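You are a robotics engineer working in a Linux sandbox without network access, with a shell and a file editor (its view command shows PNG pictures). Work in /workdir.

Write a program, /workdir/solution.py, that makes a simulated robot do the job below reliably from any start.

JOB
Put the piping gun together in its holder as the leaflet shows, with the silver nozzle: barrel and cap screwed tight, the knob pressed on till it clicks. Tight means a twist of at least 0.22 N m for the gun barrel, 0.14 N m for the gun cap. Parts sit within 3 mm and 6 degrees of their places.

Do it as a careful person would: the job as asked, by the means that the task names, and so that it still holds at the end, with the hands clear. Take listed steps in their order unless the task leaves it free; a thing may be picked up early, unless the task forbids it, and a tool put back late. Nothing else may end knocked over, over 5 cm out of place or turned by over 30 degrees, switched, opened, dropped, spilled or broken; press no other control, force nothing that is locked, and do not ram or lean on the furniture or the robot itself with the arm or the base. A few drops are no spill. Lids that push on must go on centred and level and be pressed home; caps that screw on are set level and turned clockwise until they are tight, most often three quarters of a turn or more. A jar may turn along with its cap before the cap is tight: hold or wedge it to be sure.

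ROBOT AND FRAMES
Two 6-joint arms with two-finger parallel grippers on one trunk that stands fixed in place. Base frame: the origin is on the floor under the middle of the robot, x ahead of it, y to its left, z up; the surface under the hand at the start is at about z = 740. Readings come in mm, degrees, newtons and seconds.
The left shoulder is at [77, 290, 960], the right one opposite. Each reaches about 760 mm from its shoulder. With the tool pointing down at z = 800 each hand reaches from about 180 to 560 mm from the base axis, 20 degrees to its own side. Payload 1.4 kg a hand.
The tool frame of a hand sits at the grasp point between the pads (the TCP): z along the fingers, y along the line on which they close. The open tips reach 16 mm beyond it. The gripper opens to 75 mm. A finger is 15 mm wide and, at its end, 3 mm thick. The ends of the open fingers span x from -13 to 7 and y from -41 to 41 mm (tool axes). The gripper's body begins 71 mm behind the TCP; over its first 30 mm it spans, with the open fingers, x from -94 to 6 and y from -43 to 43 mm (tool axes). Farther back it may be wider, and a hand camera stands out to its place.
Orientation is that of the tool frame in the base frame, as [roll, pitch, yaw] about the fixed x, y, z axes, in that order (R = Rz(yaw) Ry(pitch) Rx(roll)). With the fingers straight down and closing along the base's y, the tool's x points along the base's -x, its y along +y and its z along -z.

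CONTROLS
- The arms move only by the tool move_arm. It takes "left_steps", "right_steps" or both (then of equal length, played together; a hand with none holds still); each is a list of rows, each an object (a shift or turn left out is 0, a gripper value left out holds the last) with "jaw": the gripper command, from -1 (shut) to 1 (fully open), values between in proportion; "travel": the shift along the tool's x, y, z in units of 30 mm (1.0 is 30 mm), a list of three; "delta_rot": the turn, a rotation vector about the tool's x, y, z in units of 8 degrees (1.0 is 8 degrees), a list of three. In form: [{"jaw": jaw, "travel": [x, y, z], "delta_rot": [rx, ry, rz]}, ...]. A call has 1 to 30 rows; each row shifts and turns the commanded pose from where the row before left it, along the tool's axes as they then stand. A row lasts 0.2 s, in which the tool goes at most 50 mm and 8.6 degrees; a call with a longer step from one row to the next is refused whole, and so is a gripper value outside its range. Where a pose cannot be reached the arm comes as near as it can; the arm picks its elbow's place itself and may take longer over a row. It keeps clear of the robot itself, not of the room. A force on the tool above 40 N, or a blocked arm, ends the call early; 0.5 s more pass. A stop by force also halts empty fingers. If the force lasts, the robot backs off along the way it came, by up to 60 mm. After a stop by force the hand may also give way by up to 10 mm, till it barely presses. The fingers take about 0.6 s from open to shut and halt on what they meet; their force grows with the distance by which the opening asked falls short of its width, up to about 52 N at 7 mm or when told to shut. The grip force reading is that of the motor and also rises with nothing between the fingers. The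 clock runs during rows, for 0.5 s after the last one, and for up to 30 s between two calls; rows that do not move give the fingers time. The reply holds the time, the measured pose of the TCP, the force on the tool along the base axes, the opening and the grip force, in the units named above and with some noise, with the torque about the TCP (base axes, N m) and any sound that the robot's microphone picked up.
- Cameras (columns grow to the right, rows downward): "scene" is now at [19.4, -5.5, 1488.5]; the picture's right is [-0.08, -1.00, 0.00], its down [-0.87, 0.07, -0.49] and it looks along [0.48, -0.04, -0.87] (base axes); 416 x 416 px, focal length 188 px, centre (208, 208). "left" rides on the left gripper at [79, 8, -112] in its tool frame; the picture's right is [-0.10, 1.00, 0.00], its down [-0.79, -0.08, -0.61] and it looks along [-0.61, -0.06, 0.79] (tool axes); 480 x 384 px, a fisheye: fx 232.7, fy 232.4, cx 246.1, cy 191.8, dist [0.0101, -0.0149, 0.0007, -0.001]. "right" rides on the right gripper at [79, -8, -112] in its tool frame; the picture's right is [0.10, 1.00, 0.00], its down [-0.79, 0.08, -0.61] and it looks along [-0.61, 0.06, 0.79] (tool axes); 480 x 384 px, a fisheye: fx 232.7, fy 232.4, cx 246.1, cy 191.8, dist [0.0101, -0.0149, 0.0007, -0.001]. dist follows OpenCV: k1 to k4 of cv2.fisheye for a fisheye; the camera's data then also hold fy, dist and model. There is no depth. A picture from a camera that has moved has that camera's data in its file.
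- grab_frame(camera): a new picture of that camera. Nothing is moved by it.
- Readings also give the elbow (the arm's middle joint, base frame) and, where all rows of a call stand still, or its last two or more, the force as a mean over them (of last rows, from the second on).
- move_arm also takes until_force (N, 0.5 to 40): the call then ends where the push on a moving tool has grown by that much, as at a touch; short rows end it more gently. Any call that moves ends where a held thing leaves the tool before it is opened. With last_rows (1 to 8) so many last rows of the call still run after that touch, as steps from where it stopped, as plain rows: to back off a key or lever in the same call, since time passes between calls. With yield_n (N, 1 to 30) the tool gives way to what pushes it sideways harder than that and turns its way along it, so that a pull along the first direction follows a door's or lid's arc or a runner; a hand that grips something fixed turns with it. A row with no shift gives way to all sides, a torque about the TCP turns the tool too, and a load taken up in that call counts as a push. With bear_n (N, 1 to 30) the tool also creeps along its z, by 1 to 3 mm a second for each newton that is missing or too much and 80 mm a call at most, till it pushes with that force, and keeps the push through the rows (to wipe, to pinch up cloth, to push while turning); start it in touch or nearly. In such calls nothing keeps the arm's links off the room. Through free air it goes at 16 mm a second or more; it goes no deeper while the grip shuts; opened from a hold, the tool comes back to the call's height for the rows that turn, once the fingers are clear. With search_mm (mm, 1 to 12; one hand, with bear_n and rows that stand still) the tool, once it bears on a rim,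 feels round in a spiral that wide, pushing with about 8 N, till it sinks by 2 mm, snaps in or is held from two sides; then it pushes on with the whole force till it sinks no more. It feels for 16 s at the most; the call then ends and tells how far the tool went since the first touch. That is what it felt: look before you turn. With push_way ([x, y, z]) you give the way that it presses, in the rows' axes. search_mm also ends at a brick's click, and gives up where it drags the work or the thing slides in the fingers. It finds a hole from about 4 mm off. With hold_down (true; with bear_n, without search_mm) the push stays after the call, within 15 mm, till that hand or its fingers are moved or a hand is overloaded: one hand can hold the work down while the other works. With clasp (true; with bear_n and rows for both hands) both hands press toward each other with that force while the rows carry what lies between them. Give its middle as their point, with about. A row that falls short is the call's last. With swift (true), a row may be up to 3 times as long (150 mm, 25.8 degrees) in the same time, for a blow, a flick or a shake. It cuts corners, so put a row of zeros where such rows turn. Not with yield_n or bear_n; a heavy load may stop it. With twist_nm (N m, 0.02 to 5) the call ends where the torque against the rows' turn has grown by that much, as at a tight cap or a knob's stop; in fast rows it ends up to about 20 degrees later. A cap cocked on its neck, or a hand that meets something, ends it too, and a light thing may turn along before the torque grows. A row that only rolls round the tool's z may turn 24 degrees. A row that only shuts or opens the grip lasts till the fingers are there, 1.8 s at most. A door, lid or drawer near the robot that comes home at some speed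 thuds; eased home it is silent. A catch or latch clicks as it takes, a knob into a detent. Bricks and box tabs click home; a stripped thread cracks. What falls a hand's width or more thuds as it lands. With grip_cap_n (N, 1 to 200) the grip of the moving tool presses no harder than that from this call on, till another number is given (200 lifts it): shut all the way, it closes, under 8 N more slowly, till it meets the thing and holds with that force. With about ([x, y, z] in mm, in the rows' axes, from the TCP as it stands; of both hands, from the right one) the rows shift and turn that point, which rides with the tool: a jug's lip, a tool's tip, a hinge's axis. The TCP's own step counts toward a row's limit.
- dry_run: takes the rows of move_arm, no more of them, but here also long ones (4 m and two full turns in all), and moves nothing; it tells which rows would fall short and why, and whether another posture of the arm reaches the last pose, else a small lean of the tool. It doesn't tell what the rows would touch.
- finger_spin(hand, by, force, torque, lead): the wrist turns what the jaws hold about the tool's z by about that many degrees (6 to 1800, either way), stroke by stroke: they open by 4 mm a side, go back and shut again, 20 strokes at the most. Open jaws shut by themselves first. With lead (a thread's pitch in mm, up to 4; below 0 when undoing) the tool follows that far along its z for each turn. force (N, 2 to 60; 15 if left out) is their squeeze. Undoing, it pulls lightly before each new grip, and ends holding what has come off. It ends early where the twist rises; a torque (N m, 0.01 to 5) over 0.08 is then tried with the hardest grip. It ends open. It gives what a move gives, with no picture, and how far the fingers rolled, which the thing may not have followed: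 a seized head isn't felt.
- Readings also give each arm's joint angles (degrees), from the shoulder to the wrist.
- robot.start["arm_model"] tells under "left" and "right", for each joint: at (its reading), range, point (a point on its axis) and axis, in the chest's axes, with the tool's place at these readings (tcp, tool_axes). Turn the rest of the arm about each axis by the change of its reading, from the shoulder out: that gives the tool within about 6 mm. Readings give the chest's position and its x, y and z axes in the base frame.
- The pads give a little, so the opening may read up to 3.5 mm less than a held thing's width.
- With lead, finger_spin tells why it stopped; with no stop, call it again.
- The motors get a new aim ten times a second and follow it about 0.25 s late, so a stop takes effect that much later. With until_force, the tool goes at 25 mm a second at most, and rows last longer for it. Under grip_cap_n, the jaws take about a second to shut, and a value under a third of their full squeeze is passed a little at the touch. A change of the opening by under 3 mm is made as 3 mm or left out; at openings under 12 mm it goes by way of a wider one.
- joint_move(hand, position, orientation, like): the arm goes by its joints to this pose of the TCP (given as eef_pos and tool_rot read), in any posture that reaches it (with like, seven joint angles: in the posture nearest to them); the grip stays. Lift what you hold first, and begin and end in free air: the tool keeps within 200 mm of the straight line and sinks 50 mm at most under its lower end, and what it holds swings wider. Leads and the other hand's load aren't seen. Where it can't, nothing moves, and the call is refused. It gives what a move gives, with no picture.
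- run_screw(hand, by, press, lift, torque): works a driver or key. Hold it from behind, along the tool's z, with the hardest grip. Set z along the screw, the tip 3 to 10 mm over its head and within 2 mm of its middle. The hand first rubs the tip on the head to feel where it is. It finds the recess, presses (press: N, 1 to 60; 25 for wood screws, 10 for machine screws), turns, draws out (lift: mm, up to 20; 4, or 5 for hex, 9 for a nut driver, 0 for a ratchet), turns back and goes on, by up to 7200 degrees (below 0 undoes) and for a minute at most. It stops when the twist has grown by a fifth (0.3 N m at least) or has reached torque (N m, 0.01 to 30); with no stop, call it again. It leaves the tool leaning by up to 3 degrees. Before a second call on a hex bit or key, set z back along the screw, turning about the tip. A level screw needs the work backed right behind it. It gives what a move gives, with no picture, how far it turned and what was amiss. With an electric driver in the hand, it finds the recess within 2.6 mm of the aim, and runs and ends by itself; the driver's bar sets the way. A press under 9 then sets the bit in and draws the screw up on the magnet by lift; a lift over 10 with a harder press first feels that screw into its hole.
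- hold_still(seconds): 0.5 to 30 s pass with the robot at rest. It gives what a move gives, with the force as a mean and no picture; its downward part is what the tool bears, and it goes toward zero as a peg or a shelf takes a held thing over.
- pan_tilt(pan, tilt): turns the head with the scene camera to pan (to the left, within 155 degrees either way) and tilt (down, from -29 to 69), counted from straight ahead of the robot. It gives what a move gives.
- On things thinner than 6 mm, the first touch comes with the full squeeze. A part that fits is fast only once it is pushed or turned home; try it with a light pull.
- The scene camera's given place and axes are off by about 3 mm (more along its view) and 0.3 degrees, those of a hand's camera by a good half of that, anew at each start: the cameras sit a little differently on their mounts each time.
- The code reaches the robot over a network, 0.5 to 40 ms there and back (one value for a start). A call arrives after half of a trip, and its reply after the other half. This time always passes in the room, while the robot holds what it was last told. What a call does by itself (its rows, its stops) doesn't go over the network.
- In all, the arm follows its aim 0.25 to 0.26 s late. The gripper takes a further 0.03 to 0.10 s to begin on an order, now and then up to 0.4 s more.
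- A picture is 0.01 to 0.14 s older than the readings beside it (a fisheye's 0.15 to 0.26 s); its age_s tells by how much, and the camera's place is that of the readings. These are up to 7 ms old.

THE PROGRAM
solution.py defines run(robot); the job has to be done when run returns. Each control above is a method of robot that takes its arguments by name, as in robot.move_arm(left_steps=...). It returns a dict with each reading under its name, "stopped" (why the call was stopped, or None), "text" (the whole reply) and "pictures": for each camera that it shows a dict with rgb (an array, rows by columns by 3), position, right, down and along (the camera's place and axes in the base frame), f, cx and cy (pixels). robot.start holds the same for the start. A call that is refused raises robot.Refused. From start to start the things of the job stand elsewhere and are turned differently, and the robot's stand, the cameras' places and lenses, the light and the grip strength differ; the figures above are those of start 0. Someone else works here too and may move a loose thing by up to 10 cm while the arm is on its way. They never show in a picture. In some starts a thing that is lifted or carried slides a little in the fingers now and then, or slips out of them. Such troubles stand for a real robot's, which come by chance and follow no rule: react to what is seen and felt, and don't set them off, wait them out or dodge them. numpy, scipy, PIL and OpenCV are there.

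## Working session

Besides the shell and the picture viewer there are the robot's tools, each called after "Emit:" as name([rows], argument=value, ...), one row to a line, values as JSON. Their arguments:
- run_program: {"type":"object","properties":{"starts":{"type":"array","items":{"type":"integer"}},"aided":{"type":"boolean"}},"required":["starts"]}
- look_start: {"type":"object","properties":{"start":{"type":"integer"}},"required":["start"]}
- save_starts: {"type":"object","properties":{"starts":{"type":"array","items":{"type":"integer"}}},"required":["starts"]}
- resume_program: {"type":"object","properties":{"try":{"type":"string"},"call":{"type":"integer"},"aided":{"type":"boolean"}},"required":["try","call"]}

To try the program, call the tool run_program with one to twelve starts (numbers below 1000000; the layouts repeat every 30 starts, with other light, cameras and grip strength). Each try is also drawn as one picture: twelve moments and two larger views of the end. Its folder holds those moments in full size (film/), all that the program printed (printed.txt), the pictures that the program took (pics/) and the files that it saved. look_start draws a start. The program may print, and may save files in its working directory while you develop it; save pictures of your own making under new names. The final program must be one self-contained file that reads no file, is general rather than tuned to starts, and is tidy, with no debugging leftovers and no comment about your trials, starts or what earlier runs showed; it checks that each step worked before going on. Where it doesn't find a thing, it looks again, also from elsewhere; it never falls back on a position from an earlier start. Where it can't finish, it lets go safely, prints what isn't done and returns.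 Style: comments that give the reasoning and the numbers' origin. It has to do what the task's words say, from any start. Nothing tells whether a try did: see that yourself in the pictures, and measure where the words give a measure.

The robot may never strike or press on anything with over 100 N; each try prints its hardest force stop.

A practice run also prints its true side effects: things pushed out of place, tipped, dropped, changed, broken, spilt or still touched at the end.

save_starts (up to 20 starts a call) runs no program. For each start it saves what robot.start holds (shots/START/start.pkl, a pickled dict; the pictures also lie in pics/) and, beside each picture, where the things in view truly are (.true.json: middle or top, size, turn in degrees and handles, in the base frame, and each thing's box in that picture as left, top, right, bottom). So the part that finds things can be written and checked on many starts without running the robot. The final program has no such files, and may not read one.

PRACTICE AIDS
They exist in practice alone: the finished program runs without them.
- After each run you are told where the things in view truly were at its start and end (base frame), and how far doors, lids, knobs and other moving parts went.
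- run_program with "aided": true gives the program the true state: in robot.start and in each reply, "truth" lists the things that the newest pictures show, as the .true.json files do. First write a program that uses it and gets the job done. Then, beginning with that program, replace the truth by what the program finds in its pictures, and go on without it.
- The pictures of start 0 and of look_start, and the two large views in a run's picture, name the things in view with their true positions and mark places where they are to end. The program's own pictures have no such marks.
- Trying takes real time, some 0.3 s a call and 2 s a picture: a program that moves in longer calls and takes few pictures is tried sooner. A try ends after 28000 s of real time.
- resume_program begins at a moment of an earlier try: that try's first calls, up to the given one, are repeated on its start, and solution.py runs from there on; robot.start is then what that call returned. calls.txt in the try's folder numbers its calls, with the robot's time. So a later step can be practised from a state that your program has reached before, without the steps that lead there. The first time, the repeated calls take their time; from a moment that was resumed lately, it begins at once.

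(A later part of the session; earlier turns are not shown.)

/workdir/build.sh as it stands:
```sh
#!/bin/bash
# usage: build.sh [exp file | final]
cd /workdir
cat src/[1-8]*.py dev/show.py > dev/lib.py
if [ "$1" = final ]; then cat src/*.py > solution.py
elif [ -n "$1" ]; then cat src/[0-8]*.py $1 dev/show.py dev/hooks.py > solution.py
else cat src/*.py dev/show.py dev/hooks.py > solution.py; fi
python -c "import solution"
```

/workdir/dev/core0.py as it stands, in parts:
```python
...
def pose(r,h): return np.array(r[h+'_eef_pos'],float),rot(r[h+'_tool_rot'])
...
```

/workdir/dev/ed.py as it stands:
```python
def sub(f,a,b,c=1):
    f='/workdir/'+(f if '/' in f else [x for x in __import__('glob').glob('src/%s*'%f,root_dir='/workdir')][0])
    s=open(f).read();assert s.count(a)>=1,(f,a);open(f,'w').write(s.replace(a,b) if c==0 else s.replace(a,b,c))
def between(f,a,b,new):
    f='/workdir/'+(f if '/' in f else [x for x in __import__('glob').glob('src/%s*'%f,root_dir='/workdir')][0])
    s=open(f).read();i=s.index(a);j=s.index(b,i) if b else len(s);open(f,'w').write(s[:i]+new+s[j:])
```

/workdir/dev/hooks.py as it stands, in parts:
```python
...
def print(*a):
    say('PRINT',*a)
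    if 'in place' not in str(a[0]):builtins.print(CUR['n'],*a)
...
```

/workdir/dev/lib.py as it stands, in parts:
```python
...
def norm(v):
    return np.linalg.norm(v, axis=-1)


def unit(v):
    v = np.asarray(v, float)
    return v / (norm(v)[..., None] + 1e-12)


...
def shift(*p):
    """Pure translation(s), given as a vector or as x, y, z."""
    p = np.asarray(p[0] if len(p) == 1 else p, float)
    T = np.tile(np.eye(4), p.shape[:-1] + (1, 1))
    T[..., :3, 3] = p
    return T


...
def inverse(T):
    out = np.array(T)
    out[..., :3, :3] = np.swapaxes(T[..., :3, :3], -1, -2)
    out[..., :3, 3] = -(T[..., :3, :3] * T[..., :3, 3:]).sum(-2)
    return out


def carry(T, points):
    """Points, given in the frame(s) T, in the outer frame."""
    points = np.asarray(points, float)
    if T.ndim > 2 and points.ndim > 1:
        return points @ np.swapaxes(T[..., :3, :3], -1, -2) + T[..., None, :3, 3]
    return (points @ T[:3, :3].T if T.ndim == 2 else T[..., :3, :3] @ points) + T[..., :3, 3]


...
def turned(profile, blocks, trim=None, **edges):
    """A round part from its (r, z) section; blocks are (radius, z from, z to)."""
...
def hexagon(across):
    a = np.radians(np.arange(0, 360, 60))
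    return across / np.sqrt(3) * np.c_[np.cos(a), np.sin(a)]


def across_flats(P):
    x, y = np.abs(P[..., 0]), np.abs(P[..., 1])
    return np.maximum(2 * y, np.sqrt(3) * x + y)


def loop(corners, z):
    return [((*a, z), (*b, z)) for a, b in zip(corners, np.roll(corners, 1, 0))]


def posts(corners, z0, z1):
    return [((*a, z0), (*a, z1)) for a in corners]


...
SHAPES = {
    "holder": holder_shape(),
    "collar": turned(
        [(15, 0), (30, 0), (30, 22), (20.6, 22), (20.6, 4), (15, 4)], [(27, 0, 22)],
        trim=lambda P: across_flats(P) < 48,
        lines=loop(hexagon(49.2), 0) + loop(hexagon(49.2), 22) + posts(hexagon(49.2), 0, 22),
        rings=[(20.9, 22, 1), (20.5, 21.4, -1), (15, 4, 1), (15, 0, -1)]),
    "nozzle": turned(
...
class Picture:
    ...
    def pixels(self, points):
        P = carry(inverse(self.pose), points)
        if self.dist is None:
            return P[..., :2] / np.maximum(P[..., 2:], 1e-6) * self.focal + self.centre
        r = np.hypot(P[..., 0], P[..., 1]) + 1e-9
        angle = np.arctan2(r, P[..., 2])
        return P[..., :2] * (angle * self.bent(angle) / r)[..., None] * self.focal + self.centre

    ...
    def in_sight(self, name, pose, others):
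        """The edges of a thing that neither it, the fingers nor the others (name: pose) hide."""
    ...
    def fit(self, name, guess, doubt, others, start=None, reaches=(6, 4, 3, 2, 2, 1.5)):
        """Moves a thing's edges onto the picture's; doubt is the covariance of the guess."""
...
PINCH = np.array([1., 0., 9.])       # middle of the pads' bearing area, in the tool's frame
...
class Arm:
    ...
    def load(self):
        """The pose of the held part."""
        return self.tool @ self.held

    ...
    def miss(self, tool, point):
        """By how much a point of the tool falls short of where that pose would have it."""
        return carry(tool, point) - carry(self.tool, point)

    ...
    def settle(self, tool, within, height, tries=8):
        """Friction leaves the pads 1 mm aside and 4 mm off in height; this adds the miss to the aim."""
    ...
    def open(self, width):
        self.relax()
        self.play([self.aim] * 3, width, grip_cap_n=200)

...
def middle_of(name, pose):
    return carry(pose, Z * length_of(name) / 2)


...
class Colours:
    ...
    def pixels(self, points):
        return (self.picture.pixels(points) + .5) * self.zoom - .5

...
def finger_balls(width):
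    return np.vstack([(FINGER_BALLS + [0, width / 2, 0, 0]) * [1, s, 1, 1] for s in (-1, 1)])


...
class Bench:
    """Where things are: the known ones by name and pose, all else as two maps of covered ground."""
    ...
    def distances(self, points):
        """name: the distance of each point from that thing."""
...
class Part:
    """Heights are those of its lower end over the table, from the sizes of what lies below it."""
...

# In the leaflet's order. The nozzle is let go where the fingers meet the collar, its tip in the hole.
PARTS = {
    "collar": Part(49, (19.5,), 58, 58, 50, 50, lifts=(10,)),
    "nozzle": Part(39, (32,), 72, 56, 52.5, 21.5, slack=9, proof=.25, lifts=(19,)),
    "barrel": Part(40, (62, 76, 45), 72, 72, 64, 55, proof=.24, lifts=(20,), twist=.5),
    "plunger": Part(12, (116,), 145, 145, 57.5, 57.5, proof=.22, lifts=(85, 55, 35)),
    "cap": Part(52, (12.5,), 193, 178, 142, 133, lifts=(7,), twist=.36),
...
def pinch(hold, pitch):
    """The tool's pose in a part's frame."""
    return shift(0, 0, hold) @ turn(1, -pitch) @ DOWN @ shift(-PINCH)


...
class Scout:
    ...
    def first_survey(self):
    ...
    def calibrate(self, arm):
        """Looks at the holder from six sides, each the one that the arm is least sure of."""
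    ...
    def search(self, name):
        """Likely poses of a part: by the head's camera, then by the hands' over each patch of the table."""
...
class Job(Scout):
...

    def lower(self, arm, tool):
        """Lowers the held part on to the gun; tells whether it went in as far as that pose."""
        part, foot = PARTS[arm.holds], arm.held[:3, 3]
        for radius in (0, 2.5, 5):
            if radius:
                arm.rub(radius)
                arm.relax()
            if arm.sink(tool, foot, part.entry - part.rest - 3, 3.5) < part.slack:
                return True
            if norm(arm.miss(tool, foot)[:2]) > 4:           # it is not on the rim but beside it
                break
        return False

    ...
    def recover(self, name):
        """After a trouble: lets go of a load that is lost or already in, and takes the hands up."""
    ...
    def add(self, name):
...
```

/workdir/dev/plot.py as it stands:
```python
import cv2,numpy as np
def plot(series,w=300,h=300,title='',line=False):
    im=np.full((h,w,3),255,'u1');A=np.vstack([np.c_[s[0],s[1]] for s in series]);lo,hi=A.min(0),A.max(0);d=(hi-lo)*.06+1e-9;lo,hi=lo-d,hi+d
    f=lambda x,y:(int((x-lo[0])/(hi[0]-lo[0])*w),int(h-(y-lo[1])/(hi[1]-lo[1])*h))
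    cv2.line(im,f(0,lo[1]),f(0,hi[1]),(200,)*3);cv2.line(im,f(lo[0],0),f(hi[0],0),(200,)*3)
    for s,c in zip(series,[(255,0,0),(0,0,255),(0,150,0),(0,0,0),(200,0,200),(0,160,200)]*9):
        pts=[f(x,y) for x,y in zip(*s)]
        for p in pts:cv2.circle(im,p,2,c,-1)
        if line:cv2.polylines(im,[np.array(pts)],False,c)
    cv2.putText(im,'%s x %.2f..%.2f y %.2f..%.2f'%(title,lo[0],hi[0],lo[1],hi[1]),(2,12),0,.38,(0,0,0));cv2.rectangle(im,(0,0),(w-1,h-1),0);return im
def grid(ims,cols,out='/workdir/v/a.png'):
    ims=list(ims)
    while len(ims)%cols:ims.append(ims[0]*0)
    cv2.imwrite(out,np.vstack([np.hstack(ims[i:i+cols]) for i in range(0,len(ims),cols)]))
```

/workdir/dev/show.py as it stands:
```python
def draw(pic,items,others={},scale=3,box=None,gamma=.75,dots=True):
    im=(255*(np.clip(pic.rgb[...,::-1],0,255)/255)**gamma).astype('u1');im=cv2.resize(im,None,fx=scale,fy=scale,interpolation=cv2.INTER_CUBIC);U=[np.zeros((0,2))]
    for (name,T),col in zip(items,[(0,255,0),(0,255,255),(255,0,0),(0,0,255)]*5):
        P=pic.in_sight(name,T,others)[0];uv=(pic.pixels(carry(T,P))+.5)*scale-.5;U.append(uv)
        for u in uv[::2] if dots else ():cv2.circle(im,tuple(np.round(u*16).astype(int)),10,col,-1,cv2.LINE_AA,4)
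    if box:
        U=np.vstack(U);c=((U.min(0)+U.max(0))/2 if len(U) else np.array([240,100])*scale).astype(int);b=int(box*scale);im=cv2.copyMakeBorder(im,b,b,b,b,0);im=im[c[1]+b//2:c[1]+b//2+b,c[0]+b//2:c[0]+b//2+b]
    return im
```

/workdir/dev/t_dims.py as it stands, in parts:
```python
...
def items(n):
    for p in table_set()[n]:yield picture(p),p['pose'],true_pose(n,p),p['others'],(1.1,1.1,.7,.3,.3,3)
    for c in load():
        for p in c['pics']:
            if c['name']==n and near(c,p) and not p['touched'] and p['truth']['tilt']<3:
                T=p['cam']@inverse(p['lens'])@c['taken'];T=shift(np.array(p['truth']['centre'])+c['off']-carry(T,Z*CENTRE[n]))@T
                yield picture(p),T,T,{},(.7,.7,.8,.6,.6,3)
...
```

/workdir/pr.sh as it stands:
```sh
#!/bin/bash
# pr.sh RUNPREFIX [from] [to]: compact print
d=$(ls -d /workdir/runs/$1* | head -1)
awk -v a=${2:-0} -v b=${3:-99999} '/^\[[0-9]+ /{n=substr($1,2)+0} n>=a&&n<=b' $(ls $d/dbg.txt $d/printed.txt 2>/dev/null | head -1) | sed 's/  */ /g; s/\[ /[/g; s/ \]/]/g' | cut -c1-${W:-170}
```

```bash
cd /workdir && W=150 ./pr.sh 049_start342 60 330 | grep -E 'put_on|fit collar|sink|confirm' | uniq | cut -c1-135 | awk '{k=$1; if(k!=p||$3!="fit")print; p=k}' | head -32; cat dev/fits.py
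```

```text
[62 125] fit collar 0.58 d [-0. 0.36 -0.61 -0.16 -0.08 -0.19] mid [301.2 285.9 793.2] tilt 0.3 [295.0, 280.0, 794.0] yaw -179.0 tilt 1
[62 125] > put_on left
[64 128] < put_on TROUBLE test drop of the collar
[77 151] fit collar 0.75 d [0.6 0.56 0.7 -0.48 -0.3 -0.59] mid [358.4 252.1 751.3] tilt 0.5 [353.0, 246.0, 752.0] yaw -174.0 tilt 0
[80 153] fit collar 0.77 d [-0.77 -0.12 0.02 0.06 -0.1 -0.12] mid [357.8 251.5 751.3] tilt 0.5 [353.0, 246.0, 752.0] yaw -174.0 tilt 0
[86 161] fit collar 0.68 d [-0.65 1.26 0.4 0.61 0.43 0.] mid [353.6 252.2 793.] tilt 0.9 [349.0, 247.0, 794.0] yaw -174.0 tilt 1
[86 161] > put_on left
[90 167] fit collar 0.65 d [-2.39 3.21 1.41 1.38 0.99 0.23] mid [438.9 57.1 825.9] tilt 1.2 [437.0, 51.0, 826.0] yaw 151.0 tilt 0
[93 169] fit collar 0.61 d [-2.02 3.53 1.38 1.53 1. 0.06] mid [440.3 55.2 817.7] tilt 0.6 [438.0, 48.0, 818.0] yaw 150.0 tilt 1
[104 178] sink collar left gap 7.76 away 2.68 side -0.12 pitch 42 Fz 6.40
[112 188] sink collar left gap 7.70 away -0.00 side 0.27 pitch 42 Fz 5.10
[120 197] sink collar left gap 8.33 away 0.91 side -0.25 pitch 42 Fz 3.70
[125 201] fit collar 0.63 d [-1.78 2.8 1.13 1.44 0.93 -0.13] mid [438.6 55. 813.5] tilt 0.5 [436.0, 49.0, 814.0] yaw 151.0 tilt 1
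[137 211] sink collar left gap 7.87 away 2.06 side -0.47 pitch 43 Fz 4.60
[145 221] sink collar left gap 7.51 away -0.30 side 0.36 pitch 42 Fz 5.60
[153 231] sink collar left gap 7.96 away 1.27 side -0.83 pitch 42 Fz 3.50
[158 234] fit collar 0.63 d [-1.6 2.64 1.05 1.43 0.89 -0.11] mid [439. 55.1 812.4] tilt 0.5 [436.0, 49.0, 813.0] yaw 151.0 tilt 1
[170 244] sink collar left gap 7.32 away 1.20 side 0.31 pitch 42 Fz 5.60
[178 254] sink collar left gap 7.77 away -0.13 side -0.08 pitch 42 Fz 5.40
[186 264] sink collar left gap 7.87 away -0.62 side 1.24 pitch 43 Fz 3.60
[191 267] fit collar 0.66 d [-1.97 3.05 1.26 1.27 0.88 -0.24] mid [437.5 54.1 814.8] tilt 0.2 [435.0, 48.0, 815.0] yaw 151.0 tilt 1
[203 276] sink collar left gap 7.11 away -1.15 side 1.13 pitch 40 Fz 8.50
[210 285] sink collar left gap -0.39 away -1.90 side 1.16 pitch 40 Fz 9.60
[213 289] > confirm collar 54 left
[215 290] fit collar 0.71 d [0.37 -0.08 -1.09 0.16 -0.1 0.59] mid [439.5 53.6 800.9] tilt 0.2 [435.0, 50.0, 802.0] yaw 151.0 tilt 0
[215 290] < confirm True
[232 317] > put_on left
[234 320] < put_on TROUBLE test drop of the nozzle
[256 349] > put_on left
[277 367] sink nozzle left gap -1.92 away 0.18 side 0.67 pitch 21 Fz 6.90
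[280 371] > confirm nozzle 24.00 left
[282 372] < confirm True
# fits.py RUN:lo[-hi][,..] ... [-name]: best fit of each name in each picture
import sys,glob,pickle,zlib;sys.path.insert(0,'/workdir/dev')
from lib import *
from plot import grid as G
ims=[];skip=[a[1:] for a in sys.argv[1:] if a[0]=='-'];raw='+raw' in sys.argv;box=([int(a[4:]) for a in sys.argv if a[:4]=='+box']+[200])[0]
for a in sys.argv[1:]:
  if a[0] in'-+':continue
  r,ns=a.split(':');d='/workdir/runs/'+r.replace('.','_start');D=pickle.load(open(d+'/log.pkl','rb'));B={}
  R=[(int(x.split('-')[0]),int(x.split('-')[-1])) for x in ns.split(',')]
  for f in D['log']:
    if f['kind']=='fit' and any(lo<=f['n']<=hi for lo,hi in R) and f['name'] not in skip and f['score']>B.get((f['n'],f['name']),{'score':-1})['score']:B[f['n'],f['name']]=f
  for f in B.values():
    p=Picture(D['pics'][f['n']]);p.pose=f['cam'];p.usable=np.frombuffer(zlib.decompress(f['usable']),'u1').reshape(p.usable.shape)
    im=draw(p,[(f['name'],f['pose'])],f['others'],300/box,box,dots=not raw);cv2.putText(im,'%s %d %s %.2f'%(r,f['n'],f['name'],f['score']),(4,16),0,.5,(0,255,255),1);ims.append(cv2.resize(im,(300,300)))
print(len(ims));G(ims[:20],min(5,len(ims)))
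```

```bash
cd /workdir && python - <<'E'
import sys,pickle,zlib;sys.path.insert(0,'/workdir/dev')
from lib import *
D=pickle.load(open('/workdir/runs/049_start342/log.pkl','rb'));ims=[]
for n in (86,93,125):
    f=[f for f in D['log'] if f['kind']=='fit' and f['n']==n and f['name']=='collar'][-1]
    p=Picture(D['pics'][n]);p.pose=f['cam'];p.usable=np.frombuffer(zlib.decompress(f['usable']),'u1').reshape(p.usable.shape)
    c=p.pixels(middle_of('collar',f['pose']));z=5;o=np.round(c-(52,42)).astype(int)
    im=cv2.resize((255*(p.rgb[o[1]:o[1]+84,o[0]:o[0]+104]/255)**.7).astype('u1'),None,fx=z,fy=z,interpolation=cv2.INTER_CUBIC)[...,::-1].copy()
    for pose,col in((f['pose'],(0,255,0)),(f['guess'],(0,255,255))):
        P,_,_=p.in_sight('collar',pose,{})
        for uv in p.pixels(carry(pose,P)):cv2.circle(im,tuple(np.round((uv-o+.5)*z-.5).astype(int)),1,col,-1)
    ims.append(im)
cv2.imwrite('v/a.png',np.hstack(ims))
E
```

```text
(no output)
```

View /workdir/v/a.png

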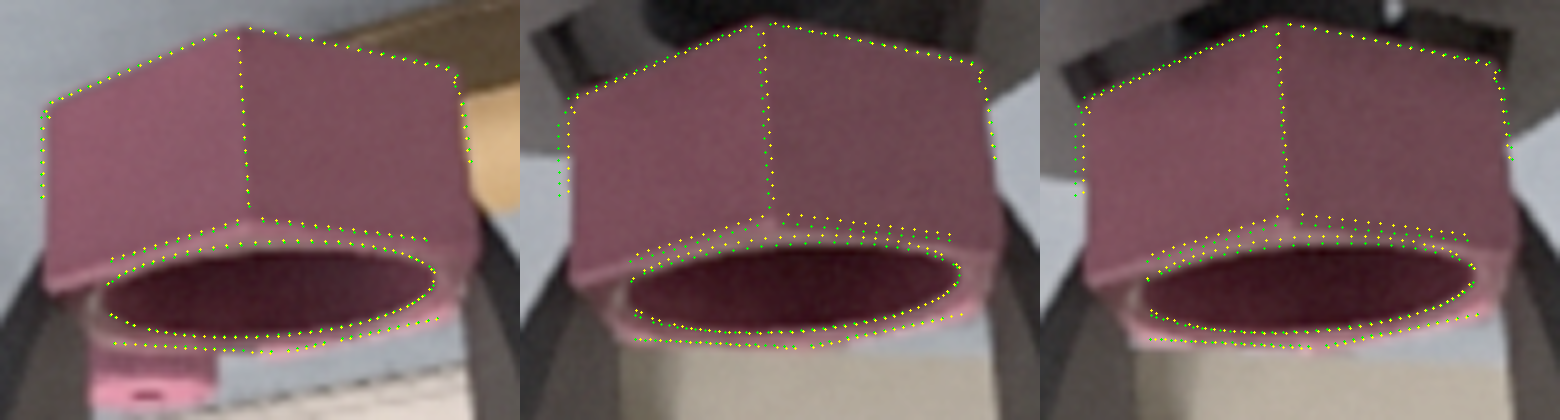

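```bash
cd /workdir && python - <<'E'
import json,glob
seen={}
for f in sorted(glob.glob('shots/*/pics/*scene.true.json'))[:3]:
    d=json.load(open(f));d=d['things'] if isinstance(d,dict) else d
    for x in d:seen.setdefault(x['name'],x)
for k,x in seen.items():
    if k.startswith(('gun','round','dose')):print({a:b for a,b in x.items() if a!='box'})
E
cat dev/t_dims.py
```

```text
{'name': 'gun collar', 'centre': [531.0, 153.0, 752.0], 'size': [49.0, 57.0, 24.0], 'yaw': -13.0, 'tilt': 0, 'foot_top_z': [740.0, 764.0]}
{'name': 'round nozzle', 'centre': [599.0, 1.0, 757.0], 'size': [39.0, 39.0, 34.0], 'yaw': -54.0, 'tilt': 0, 'foot_top_z': [740.0, 774.0]}
{'name': 'gun plunger', 'centre': [312.0, -96.0, 807.0], 'size': [34.0, 34.0, 135.0], 'yaw': -128.0, 'tilt': 0, 'foot_top_z': [740.0, 875.0]}
{'name': 'dose sleeve', 'centre': [398.0, -134.0, 751.0], 'size': [23.0, 23.0, 22.0], 'yaw': -141.0, 'tilt': 0, 'foot_top_z': [740.0, 762.0]}
{'name': 'gun barrel', 'centre': [290.0, 85.0, 760.0], 'size': [40.0, 40.0, 90.0], 'yaw': -85.0, 'tilt': 90, 'foot_top_z': [740.0, 780.0]}
{'name': 'gun cap', 'centre': [374.0, -243.0, 749.0], 'size': [52.0, 52.0, 18.0], 'yaw': 12.0, 'tilt': 0, 'foot_top_z': [740.0, 758.0]}
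{'name': 'gun knob', 'centre': [538.0, -53.0, 752.0], 'size': [34.0, 34.0, 23.0], 'yaw': -97.0, 'tilt': 0, 'foot_top_z': [740.0, 763.0]}
from inhand import *
np.set_printoptions(precision=2,suppress=True)
def table_set():
    try:return pickle.load(open('/tmp/tab.pkl','rb'))
    except Exception:pass
    R={}
    for d in sorted(glob.glob('/workdir/runs/02[5789]_*')):
        D=pickle.load(open(d+'/log.pkl','rb'))
        if 'holder' not in D['bench']['places']:continue
        H=D['bench']['places']['holder'];off=H[:3,3]-[round((H[0,3]-385)/50)*50+385,round(H[1,3]/50)*50,740]
        last=None;seen={}
        for e in D['log']:
            if e['kind']=='move':last=e
            if e['kind']=='fit' and e['name']!='holder' and e['others'] and not last['holds'] and e['score']>seen.get(e['n'],{'score':.3})['score']:seen[e['n']]=e
        for e in seen.values():
            n=e['name'];P=D['pics'][e['n']];t=things(P['truth']).get(TRUE[n])
            if not t or abs(t['tilt']-angle_between(e['pose'][:3,2],Z))>5 or norm(middle_of(n,e['pose'])-off-t['centre'])>7 or not as_laid_out(n,e['pose']) or t['centre'][2]>(810 if n=='plunger' else 765):continue
            data={k:v for k,v in P.items() if k not in('truth','rgb')};data['png']=cv2.imencode('.png',P['rgb'])[1]
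            R.setdefault(n,[]).append(dict(data=data,cam=e['cam'],usable=e['usable'],truth=t,off=off,pose=e['pose'],others=e['others'],run=d[-11:],n=e['n']))
    pickle.dump(R,open('/tmp/tab.pkl','wb'));return R
def true_pose(n,p):
    a=p['pose'][:3,2];R=swing(a,unit(a*[1,1,0]) if n=='barrel' else Z)[:3,:3]@p['pose'][:3,:3]
    T=frame(R);c=np.array(p['truth']['centre'],float)+p['off'];T=shift(c-carry(T,Z*CENTRE[n]))@T
    T[2,3]=TABLE+20.1*(n=='barrel');return T
def items(n):
    for p in table_set()[n]:yield picture(p),p['pose'],true_pose(n,p),p['others'],(1.1,1.1,.7,.3,.3,3)
    for c in load():
        for p in c['pics']:
            if c['name']==n and near(c,p) and not p['touched'] and p['truth']['tilt']<3:
                T=p['cam']@inverse(p['lens'])@c['taken'];T=shift(np.array(p['truth']['centre'])+c['off']-carry(T,Z*CENTRE[n]))@T
                yield picture(p),T,T,{},(.7,.7,.8,.6,.6,3)
if __name__=='__main__':
  for n in sys.argv[1:]:
    keys={};rows=[]
    for P,start,true,others,sd in items(n):
        doubt=world_doubt(true,middle_of(n,true),*sd)
        f=P.fit(n,true,doubt*4,others,start,reaches=(3,2,2,1.5))
        if f.score<.35:continue
        X_,D_,st=P.in_sight(n,f.pose,others);uv,al,no=P.traced(f.pose,X_,D_);o,w=P.nearest_edges(uv,al,no,st,1.5);w=w/(1+(o/.6)**2)**2*P.straight(uv,no)
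        J=((P.pixels(carry(f.pose@np.array([motion(x) for x in np.eye(6)*.02]),X_))-uv)*no).sum(-1).T/.02
        out=unit(X_*[1,1,0]);Jr=((P.pixels(carry(f.pose,X_+.02*out))-uv)*no).sum(-1)/.02;Jz=((P.pixels(carry(f.pose,X_+.02*Z))-uv)*no).sum(-1)/.02
        K=np.zeros((len(X_),40))
        for i,(x,d) in enumerate(zip(X_,D_)):
            r=round(float(np.hypot(*x[:2])),1);key=('flank',r if abs(d[2])>.99 else 0) if abs(d[2])>.5 else ('ring',r,round(float(x[2]),1))
            k=keys.setdefault(key,len(keys));K[i,2*k]=Jr[i];K[i,2*k+1]=Jz[i]*(key[0]=='ring')
        rows.append((J,K,o,w,np.linalg.inv(doubt),amounts(inverse(true)@f.pose)))
    H=np.eye(40)/1.**2;b=np.zeros(40);cnt=np.zeros(40)
    for J,K,o,w,pr,x0 in rows:
        w=w*1.;A=J.T*w@J+pr;B=J.T*w@K;g=J.T@(w*o)-pr@x0;Ai=np.linalg.inv(A)
        H+=K.T*w@K-B.T@Ai@B;b+=K.T@(w*o)-B.T@Ai@g;cnt+=(K!=0).T@w
    th=np.linalg.solve(H,b);sd=np.sqrt(np.diag(np.linalg.inv(H)));print(n,len(rows))
    for key,k in sorted(keys.items()):print('  ',key,'dr %.2f (%.2f) dz %.2f (%.2f)'%(th[2*k],sd[2*k],th[2*k+1],sd[2*k+1]),'weight a picture %.1f'%(cnt[2*k]/len(rows)))
```

```bash
cd /workdir && python - <<'E'
import sys,pickle,zlib,glob;sys.path.insert(0,'/workdir/dev')
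from lib import *
C=[]
for d in sorted(glob.glob('runs/049_*')+glob.glob('runs/047_*')):
    D=pickle.load(open(d+'/log.pkl','rb'));seen=set()
    for f in D['log']:
        if f['kind']=='fit' and f['name']=='collar' and f['score']>.5 and f['n'] not in seen:
            seen.add(f['n']);e=carry(inverse(f['pose']),f['cam'][:3,3])-11*Z
            C.append((np.degrees(np.arcsin(e[2]/norm(e))),norm(e),d,f,D['pics'][f['n']]))
ims=[]
for want in (-50,-20,0,10,30,45,60,80):
    el,r,d,f,P=min(C,key=lambda c:abs(c[0]-want)+c[1]/8)
    p=Picture(P);p.pose=f['cam']
    c=p.pixels(middle_of('collar',f['pose']));h=int(8200/r);o=np.clip(np.round(c-h).astype(int),0,999)
    im=cv2.resize((255*(p.rgb[o[1]:o[1]+2*h,o[0]:o[0]+2*h]/255)**.7).astype('u1'),(380,380),interpolation=cv2.INTER_CUBIC)[...,::-1].copy()
    cv2.putText(im,'%s %d el %.0f r %.0f'%(d[-3:],f['n'],el,r),(4,16),0,.5,(0,255,255),1);ims.append(im)
cv2.imwrite('v/a.png',np.vstack([np.hstack(ims[:4]),np.hstack(ims[4:])]))
E
```

```text
(no output)
```

View /workdir/v/a.png

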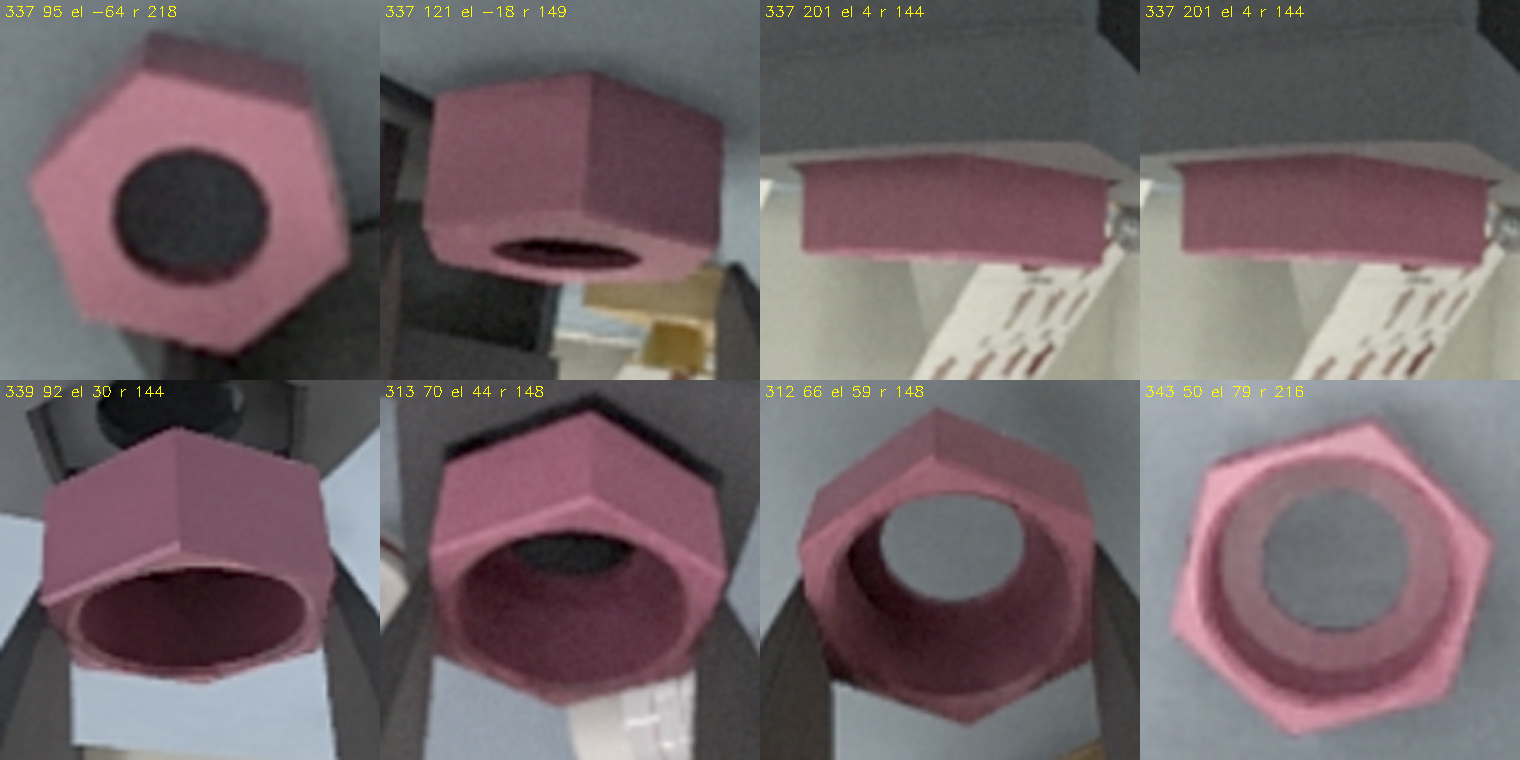

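```bash
cd /workdir && cat > dev/t_col.py <<'E'
import sys,pickle,zlib,glob,re,os;sys.path.insert(0,'/workdir/dev')
import lib
from lib import *
from multiprocessing import Pool
np.set_printoptions(precision=2,suppress=True,linewidth=200)
def collect(name):
    f='/tmp/aim_%s.pkl'%name
    if os.path.exists(f):return pickle.load(open(f,'rb'))
    out=[]
    for d in sorted(sum((glob.glob('/workdir/runs/%s_*'%r) for r in '034 035 045 047 049 051'.split()),[])):
        if not os.path.exists(d+'/dbg.txt'):continue
        L=open(d+'/dbg.txt').read().split('\n');D=None
        for i,l in enumerate(L):
            m=re.search(r'^\[(\d+).*sink %s (\w+) gap (\S+) away (\S+) side (\S+) pitch (\d+)'%name,l)
            if m and '> let_go' in L[i+1] and not any('> put_down' in x for x in L[max(0,i-12):i]):
                D=D or pickle.load(open(d+'/log.pkl','rb'));n=int(m[1])
                F=[e for e in D['log'] if e['kind']=='fit' and e['name']==name and e['n']<n and not e['others']]
                e=max([x for x in F if x['n']==F[-1]['n']],key=lambda x:x['score'])
                P={k:v for k,v in D['pics'][e['n']].items() if k!='truth'}
                out.append(dict(e=e,P=P,away=float(m[4]),side=float(m[5]),pitch=int(m[6]),run=d[-12:]))
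    pickle.dump(out,open(f,'wb'));return out
def collar(W=49.2,H=22,rn=20.9,zn=22,rf=20.5,zf=21.4,extra=()):
    return turned([(15,0),(30,0),(30,H),(rn,H),(rn,zn),(20.6,min(zn,zf)),(20.6,4),(15,4)],[(27,0,H)],trim=lambda P:across_flats(P)<48,
        lines=loop(hexagon(W),0)+loop(hexagon(W),H)+posts(hexagon(W),0,H),rings=[(rn,zn,1),(rf,zf,-1),(15,4,1),(15,0,-1),*extra])
def pic(c):
    p=Picture(c['P']);p.pose=c['e']['cam'];p.usable=np.frombuffer(zlib.decompress(c['e']['usable']),'u1').reshape(p.usable.shape);return p
def evaluate(kw):
    SHAPES['collar']=collar(**kw);R=[]
    for c in C:
        e=c['e'];f=pic(c).fit('collar',e['guess'],e['doubt'],{},e['pose'])
        u=unit((e['pose'][:3,3]-e['cam'][:3,3])*[1,1,0]);d=f.pose[:3,3]-e['pose'][:3,3]
        R.append((c['pitch'],c['away']+d@u,f.score,d[2]))
    R=np.array(R);s='%s score %.3f dz %.2f rms %.2f |'%(kw,R[:,2].mean(),R[:,3].mean(),np.sqrt((R[:,1]**2).mean()))
    for lo,hi in((0,15),(15,25),(25,35),(35,95)):
        k=(R[:,0]>=lo)&(R[:,0]<hi);s+=' %.2f+-%.2f(%d)'%(R[k,1].mean(),R[k,1].std(),k.sum())
    return s
if __name__=='__main__':
    C=collect('collar')
    with Pool(8) as p:
        for s in p.map(evaluate,eval(sys.argv[1])):print(s)
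E
nproc; python dev/t_col.py "[{}]+[dict(H=H,rn=rn,zn=H,zf=H-a,rf=rf) for H in (22.5,23,23.5,24) for rn in (21.3,22,22.6) for a,rf in ((1,20.6),(1.7,20.6))]"
```

```text
2
{} score 0.727 dz 0.00 rms 1.12 | -0.06+-0.59(9) -0.58+-0.49(28) -1.60+-0.75(12) -1.02+-1.15(4)
{'H': 22.5, 'rn': 21.3, 'zn': 22.5, 'zf': 21.5, 'rf': 20.6} score 0.717 dz -0.58 rms 0.86 | 0.19+-0.57(9) -0.10+-0.51(28) -1.08+-0.90(12) 0.22+-1.11(4)
{'H': 22.5, 'rn': 21.3, 'zn': 22.5, 'zf': 20.8, 'rf': 20.6} score 0.639 dz -0.49 rms 0.94 | 0.27+-0.57(9) -0.15+-0.50(28) -1.28+-0.91(12) 0.12+-1.25(4)
{'H': 22.5, 'rn': 22, 'zn': 22.5, 'zf': 21.5, 'rf': 20.6} score 0.650 dz -0.28 rms 1.19 | 0.09+-0.62(9) -0.54+-0.62(28) -1.66+-1.06(12) -0.06+-1.23(4)
{'H': 22.5, 'rn': 22, 'zn': 22.5, 'zf': 20.8, 'rf': 20.6} score 0.580 dz -0.14 rms 1.39 | 0.17+-0.59(9) -0.65+-0.64(28) -2.09+-1.11(12) -0.22+-1.49(4)
{'H': 22.5, 'rn': 22.6, 'zn': 22.5, 'zf': 21.5, 'rf': 20.6} score 0.662 dz 0.08 rms 1.68 | -0.16+-0.83(9) -1.15+-0.58(28) -2.51+-1.00(12) -0.04+-1.53(4)
{'H': 22.5, 'rn': 22.6, 'zn': 22.5, 'zf': 20.8, 'rf': 20.6} score 0.597 dz 0.30 rms 1.94 | -0.16+-0.85(9) -1.42+-0.58(28) -2.89+-1.06(12) -0.21+-1.79(4)
{'H': 23, 'rn': 21.3, 'zn': 23, 'zf': 22, 'rf': 20.6} score 0.718 dz -1.47 rms 0.98 | 0.56+-0.49(9) 0.70+-0.57(28) -0.15+-0.83(12) 0.57+-1.84(4)
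{'H': 23, 'rn': 21.3, 'zn': 23, 'zf': 21.3, 'rf': 20.6} score 0.641 dz -1.28 rms 0.94 | 0.62+-0.51(9) 0.55+-0.58(28) -0.30+-0.78(12) 0.45+-1.87(4)
{'H': 23, 'rn': 22, 'zn': 23, 'zf': 22, 'rf': 20.6} score 0.651 dz -1.00 rms 0.92 | 0.33+-0.64(9) -0.11+-0.52(28) -0.90+-0.82(12) 0.35+-1.83(4)
{'H': 23, 'rn': 22, 'zn': 23, 'zf': 21.3, 'rf': 20.6} score 0.585 dz -0.82 rms 0.99 | 0.38+-0.69(9) -0.25+-0.51(28) -1.14+-0.79(12) 0.18+-1.87(4)
{'H': 23, 'rn': 22.6, 'zn': 23, 'zf': 22, 'rf': 20.6} score 0.678 dz -0.71 rms 1.14 | 0.08+-0.77(9) -0.62+-0.50(28) -1.38+-0.78(12) 0.27+-1.96(4)
{'H': 23, 'rn': 22.6, 'zn': 23, 'zf': 21.3, 'rf': 20.6} score 0.620 dz -0.53 rms 1.30 | 0.08+-0.77(9) -0.77+-0.50(28) -1.72+-0.81(12) 0.14+-2.04(4)
{'H': 23.5, 'rn': 21.3, 'zn': 23.5, 'zf': 22.5, 'rf': 20.6} score 0.704 dz -2.39 rms 1.67 | 0.94+-0.43(9) 1.61+-0.68(28) 0.87+-0.92(12) 2.13+-2.05(4)
{'H': 23.5, 'rn': 21.3, 'zn': 23.5, 'zf': 21.8, 'rf': 20.6} score 0.624 dz -2.08 rms 1.49 | 0.96+-0.50(9) 1.37+-0.70(28) 0.42+-0.69(12) 2.01+-2.07(4)
{'H': 23.5, 'rn': 22, 'zn': 23.5, 'zf': 22.5, 'rf': 20.6} score 0.663 dz -1.81 rms 1.08 | 0.63+-0.58(9) 0.53+-0.57(28) 0.08+-0.70(12) 1.93+-2.10(4)
{'H': 23.5, 'rn': 22, 'zn': 23.5, 'zf': 21.8, 'rf': 20.6} score 0.595 dz -1.58 rms 1.02 | 0.66+-0.60(9) 0.35+-0.57(28) -0.23+-0.53(12) 1.80+-2.15(4)
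{'H': 23.5, 'rn': 22.6, 'zn': 23.5, 'zf': 22.5, 'rf': 20.6} score 0.688 dz -1.56 rms 1.00 | 0.47+-0.70(9) 0.07+-0.53(28) -0.40+-0.68(12) 1.81+-2.14(4)
{'H': 23.5, 'rn': 22.6, 'zn': 23.5, 'zf': 21.8, 'rf': 20.6} score 0.634 dz -1.35 rms 1.02 | 0.46+-0.69(9) -0.10+-0.53(28) -0.68+-0.59(12) 1.70+-2.20(4)
{'H': 24, 'rn': 21.3, 'zn': 24, 'zf': 23, 'rf': 20.6} score 0.664 dz -2.96 rms 2.08 | 1.30+-0.40(9) 1.87+-1.10(28) 1.10+-0.60(12) 3.22+-2.20(4)
{'H': 24, 'rn': 21.3, 'zn': 24, 'zf': 22.3, 'rf': 20.6} score 0.599 dz -2.60 rms 1.91 | 1.27+-0.56(9) 1.72+-0.90(28) -0.01+-1.02(12) 3.06+-2.20(4)
{'H': 24, 'rn': 22, 'zn': 24, 'zf': 23, 'rf': 20.6} score 0.658 dz -2.60 rms 1.63 | 1.01+-0.48(9) 1.18+-0.72(28) 1.10+-0.61(12) 3.03+-2.27(4)
{'H': 24, 'rn': 22, 'zn': 24, 'zf': 22.3, 'rf': 20.6} score 0.591 dz -2.32 rms 1.46 | 0.94+-0.58(9) 0.97+-0.69(28) 0.61+-0.43(12) 2.91+-2.28(4)
{'H': 24, 'rn': 22.6, 'zn': 24, 'zf': 23, 'rf': 20.6} score 0.691 dz -2.42 rms 1.44 | 0.83+-0.56(9) 0.85+-0.67(28) 0.76+-0.69(12) 2.95+-2.24(4)
{'H': 24, 'rn': 22.6, 'zn': 24, 'zf': 22.3, 'rf': 20.6} score 0.632 dz -2.20 rms 1.30 | 0.86+-0.57(9) 0.67+-0.60(28) 0.37+-0.52(12) 2.85+-2.27(4)
```

```bash
cd /workdir && sed -i "s/    return s$/    return s+' '+str(R[R[:,0]>=35,:2].round(1).tolist())/" dev/t_col.py && python dev/t_col.py "[{}]+[dict(W=W,H=H,rn=rn,zn=zn,zf=zf) for W in (49.2,49.5) for H,rn,zn,zf in ((22.7,21,22.5,21.9),(22.7,21.2,22.7,22.2),(23,21,22.4,22),(23,21.2,22.6,22.3),(23.3,21,22.4,22.3),(23.3,22.4,23.3,22.6))]" | sed "s/'//g"
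```

```text
{} score 0.727 dz 0.00 rms 1.12 | -0.06+-0.59(9) -0.58+-0.49(28) -1.60+-0.75(12) -1.02+-1.15(4) [[61.0, -1.1], [49.0, 0.9], [73.0, -2.0], [40.0, -1.9]]
{W: 49.2, H: 22.7, rn: 21, zn: 22.5, zf: 21.9} score 0.723 dz -1.03 rms 0.94 | 0.38+-0.53(9) 0.31+-0.53(28) -0.67+-0.89(12) -0.27+-2.11(4) [[61.0, 2.2], [49.0, 1.0], [73.0, -3.4], [40.0, -0.9]]
{W: 49.2, H: 22.7, rn: 21.2, zn: 22.7, zf: 22.2} score 0.726 dz -1.21 rms 0.91 | 0.41+-0.52(9) 0.43+-0.53(28) -0.38+-0.82(12) -0.10+-2.09(4) [[61.0, 2.2], [49.0, 1.1], [73.0, -3.4], [40.0, -0.3]]
{W: 49.2, H: 23, rn: 21, zn: 22.4, zf: 22} score 0.704 dz -1.24 rms 1.03 | 0.54+-0.52(9) 0.46+-0.56(28) -0.91+-0.89(12) 0.28+-2.03(4) [[61.0, 3.3], [49.0, 0.9], [73.0, -2.1], [40.0, -1.0]]
{W: 49.2, H: 23, rn: 21.2, zn: 22.6, zf: 22.3} score 0.706 dz -1.42 rms 1.00 | 0.56+-0.50(9) 0.56+-0.57(28) -0.60+-0.89(12) 0.45+-1.97(4) [[61.0, 3.3], [49.0, 1.0], [73.0, -2.1], [40.0, -0.4]]
{W: 49.2, H: 23.3, rn: 21, zn: 22.4, zf: 22.3} score 0.665 dz -1.43 rms 1.19 | 0.74+-0.50(9) 0.39+-0.55(28) -1.15+-0.93(12) 0.76+-2.56(4) [[61.0, 4.8], [49.0, 0.9], [73.0, -0.8], [40.0, -1.9]]
{W: 49.2, H: 23.3, rn: 22.4, zn: 23.3, zf: 22.6} score 0.688 dz -1.40 rms 0.94 | 0.41+-0.73(9) -0.04+-0.54(28) -0.56+-0.68(12) 1.32+-2.01(4) [[61.0, 4.6], [49.0, 0.9], [73.0, -0.8], [40.0, 0.6]]
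{W: 49.5, H: 22.7, rn: 21, zn: 22.5, zf: 21.9} score 0.716 dz -1.39 rms 0.98 | 0.84+-0.51(9) 0.79+-0.52(28) -0.21+-0.83(12) 0.96+-1.10(4) [[61.0, 2.5], [49.0, 1.0], [73.0, 0.9], [40.0, -0.6]]
{W: 49.5, H: 22.7, rn: 21.2, zn: 22.7, zf: 22.2} score 0.725 dz -1.54 rms 1.01 | 0.84+-0.50(9) 0.90+-0.53(28) 0.06+-0.77(12) 1.12+-0.90(4) [[61.0, 2.5], [49.0, 1.0], [73.0, 0.9], [40.0, 0.0]]
{W: 49.5, H: 23, rn: 21, zn: 22.4, zf: 22} score 0.696 dz -1.65 rms 1.20 | 1.01+-0.51(9) 1.00+-0.55(28) -0.43+-0.93(12) 0.41+-1.96(4) [[61.0, 3.3], [49.0, 1.0], [73.0, -2.0], [40.0, -0.7]]
{W: 49.5, H: 23, rn: 21.2, zn: 22.6, zf: 22.3} score 0.708 dz -1.80 rms 1.21 | 1.00+-0.49(9) 1.08+-0.55(28) -0.05+-0.91(12) 0.53+-1.90(4) [[61.0, 3.3], [49.0, 1.0], [73.0, -2.0], [40.0, -0.2]]
{W: 49.5, H: 23.3, rn: 21, zn: 22.4, zf: 22.3} score 0.668 dz -1.89 rms 1.44 | 1.19+-0.49(9) 1.16+-0.58(28) -0.91+-0.99(12) 0.90+-2.44(4) [[61.0, 4.8], [49.0, 1.1], [73.0, -0.7], [40.0, -1.6]]
{W: 49.5, H: 23.3, rn: 22.4, zn: 23.3, zf: 22.6} score 0.674 dz -1.74 rms 1.00 | 0.83+-0.66(9) 0.43+-0.55(28) -0.13+-0.71(12) 1.42+-1.96(4) [[61.0, 4.6], [49.0, 0.9], [73.0, -0.7], [40.0, 0.9]]
```

```bash
cd /workdir && PYTHONPATH=dev python - <<'E'
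from ed import *
sub('30','''        [(15, 0), (30, 0), (30, 22), (20.6, 22), (20.6, 4), (15, 4)], [(27, 0, 22)],
        trim=lambda P: across_flats(P) < 48,
        lines=loop(hexagon(49.2), 0) + loop(hexagon(49.2), 22) + posts(hexagon(49.2), 0, 22),
        rings=[(20.9, 22, 1), (20.5, 21.4, -1), (15, 4, 1), (15, 0, -1)]),''',
'''        [(15, 0), (30, 0), (30, 22.7), (21.3, 22.7), (20.6, 22), (20.6, 4), (15, 4)], [(27, 0, 23)],
        trim=lambda P: across_flats(P) < 48,
        lines=loop(hexagon(49.2), 0) + loop(hexagon(49.2), 22.7) + posts(hexagon(49.2), 0, 22.7),
        rings=[(21.3, 22.7, 1), (20.5, 22.1, -1), (15, 4, 1), (15, 0, -1)]),''')
sub('80','''"collar": Part(49, (19.5,), 58, 58, 50, 50, lifts=(10,)),''','''"collar": Part(49, (20.5,), 58, 58, 49.5, 49.5, lifts=(10,)),''')
sub('80','''# In the leaflet's order. The nozzle is let go where the fingers meet the collar, its tip in the hole.''',
'''# In the leaflet's order. The nozzle is let go with the fingers over the collar and its tip at the hole.''')
sub('80','''    def lower(self, arm, tool):
        """Lowers the held part on to the gun; tells whether it went in as far as that pose."""
        part, foot = PARTS[arm.holds], arm.held[:3, 3]
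''','''    def hover(self, arm, tool):
        """Stops 4 mm short of the collar: fingers that open on its rim catch in its mouth and lift it."""
        balls, tools = finger_balls(arm.span), shift(np.outer(np.arange(15), Z)) @ tool
        room = (self.bench.distances(carry(tools, balls[:, :3]))["collar"] - balls[:, 3]).min(1)
        tool = tools[np.minimum(room, 4).argmax()]
        arm.settle(tool, within=.8, height=1.5)
        return norm(arm.miss(tool, PINCH)[:2]) < 1.5         # the mouth's chamfer catches nearly 3 mm

    def lower(self, arm, tool):
        """Lowers the held part on to the gun; tells whether it went in as far as that pose."""
        if arm.holds == "nozzle":
            return self.hover(arm, tool)
        part, foot = PARTS[arm.holds], arm.held[:3, 3]
''')
E
grep -n "slack" src/*.py; cat exp/res.py | head -40; ./build.sh; python - <<'E'
import sys;sys.path.insert(0,'/workdir/dev')
from lib import *
b=Bench();b.places['collar']=shift(400,0,789.5)
for p in (-45,-30,-15,0,10,20,30,40,50,60,70):
    tools=shift(np.outer(np.arange(25),Z))@shift(400,0,792.5)@pinch(32,p);B=finger_balls(39)
    room=(b.distances(carry(tools,B[:,:3]))['collar']-B[:,3]).min(1);print(p,room[0].round(1),np.minimum(room,4).argmax(),end=' | ')
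E
```

```text
src/80_job.py:14:    slack: float = 3.5   # by how much it may stop short of rest and still count as in
src/80_job.py:23:    "nozzle": Part(39, (32,), 72, 56, 52.5, 21.5, slack=9, proof=.25, lifts=(19,)),
src/80_job.py:464:        gaps = self.bench.distances(carry(shift(0, 0, part.slack) @ tools, balls[:, :3]))
src/80_job.py:641:            if arm.sink(tool, foot, part.entry - part.rest - 3, 3.5) < part.slack:


def run(robot):
    for r, n in CASES:
        t = float([l for l in open(f'/workdir/runs/{r}/calls.txt') if l.startswith(f'{n} ')][0].split()[1])
        if abs(t - robot.start['t']) < .3:
            break
    job = restore(robot, r, n)
    for name in job.missing()[:1]:
        for attempt in range(9):
            try:
                if attempt:
                    job.recover(name)
                job.add(name)
                print(f"The {name} is in place.")
                break
            except (Trouble, robot.Refused) as trouble:
                print(f"Trouble: {trouble}.")
    job.withdraw()
CASES=[('045_start310',107)]
-45 4.8 0 | -30 4.3 0 | -15 4.2 0 | 0 4.5 0 | 10 3.7 1 | 20 3.2 1 | 30 2.8 2 | 40 2.7 2 | 50 2.8 2 | 60 3.2 1 | 70 3.7 1 | 
```

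```bash
cd /workdir && cat > exp/two.py <<'E'

# ======== experiment: only collar and nozzle
def run(robot):
    job = Job(robot)
    job.first_survey()
    for arm in job.arms:
        job.calibrate(arm)
    for name in ('collar','nozzle'):
        for attempt in range(3):
            try:
                if attempt:
                    job.recover(name)
                job.add(name)
                break
            except (Trouble, robot.Refused) as trouble:
                print(f"Trouble: {trouble}.")
E
./build.sh exp/two.py
```

```text
(no output)
```

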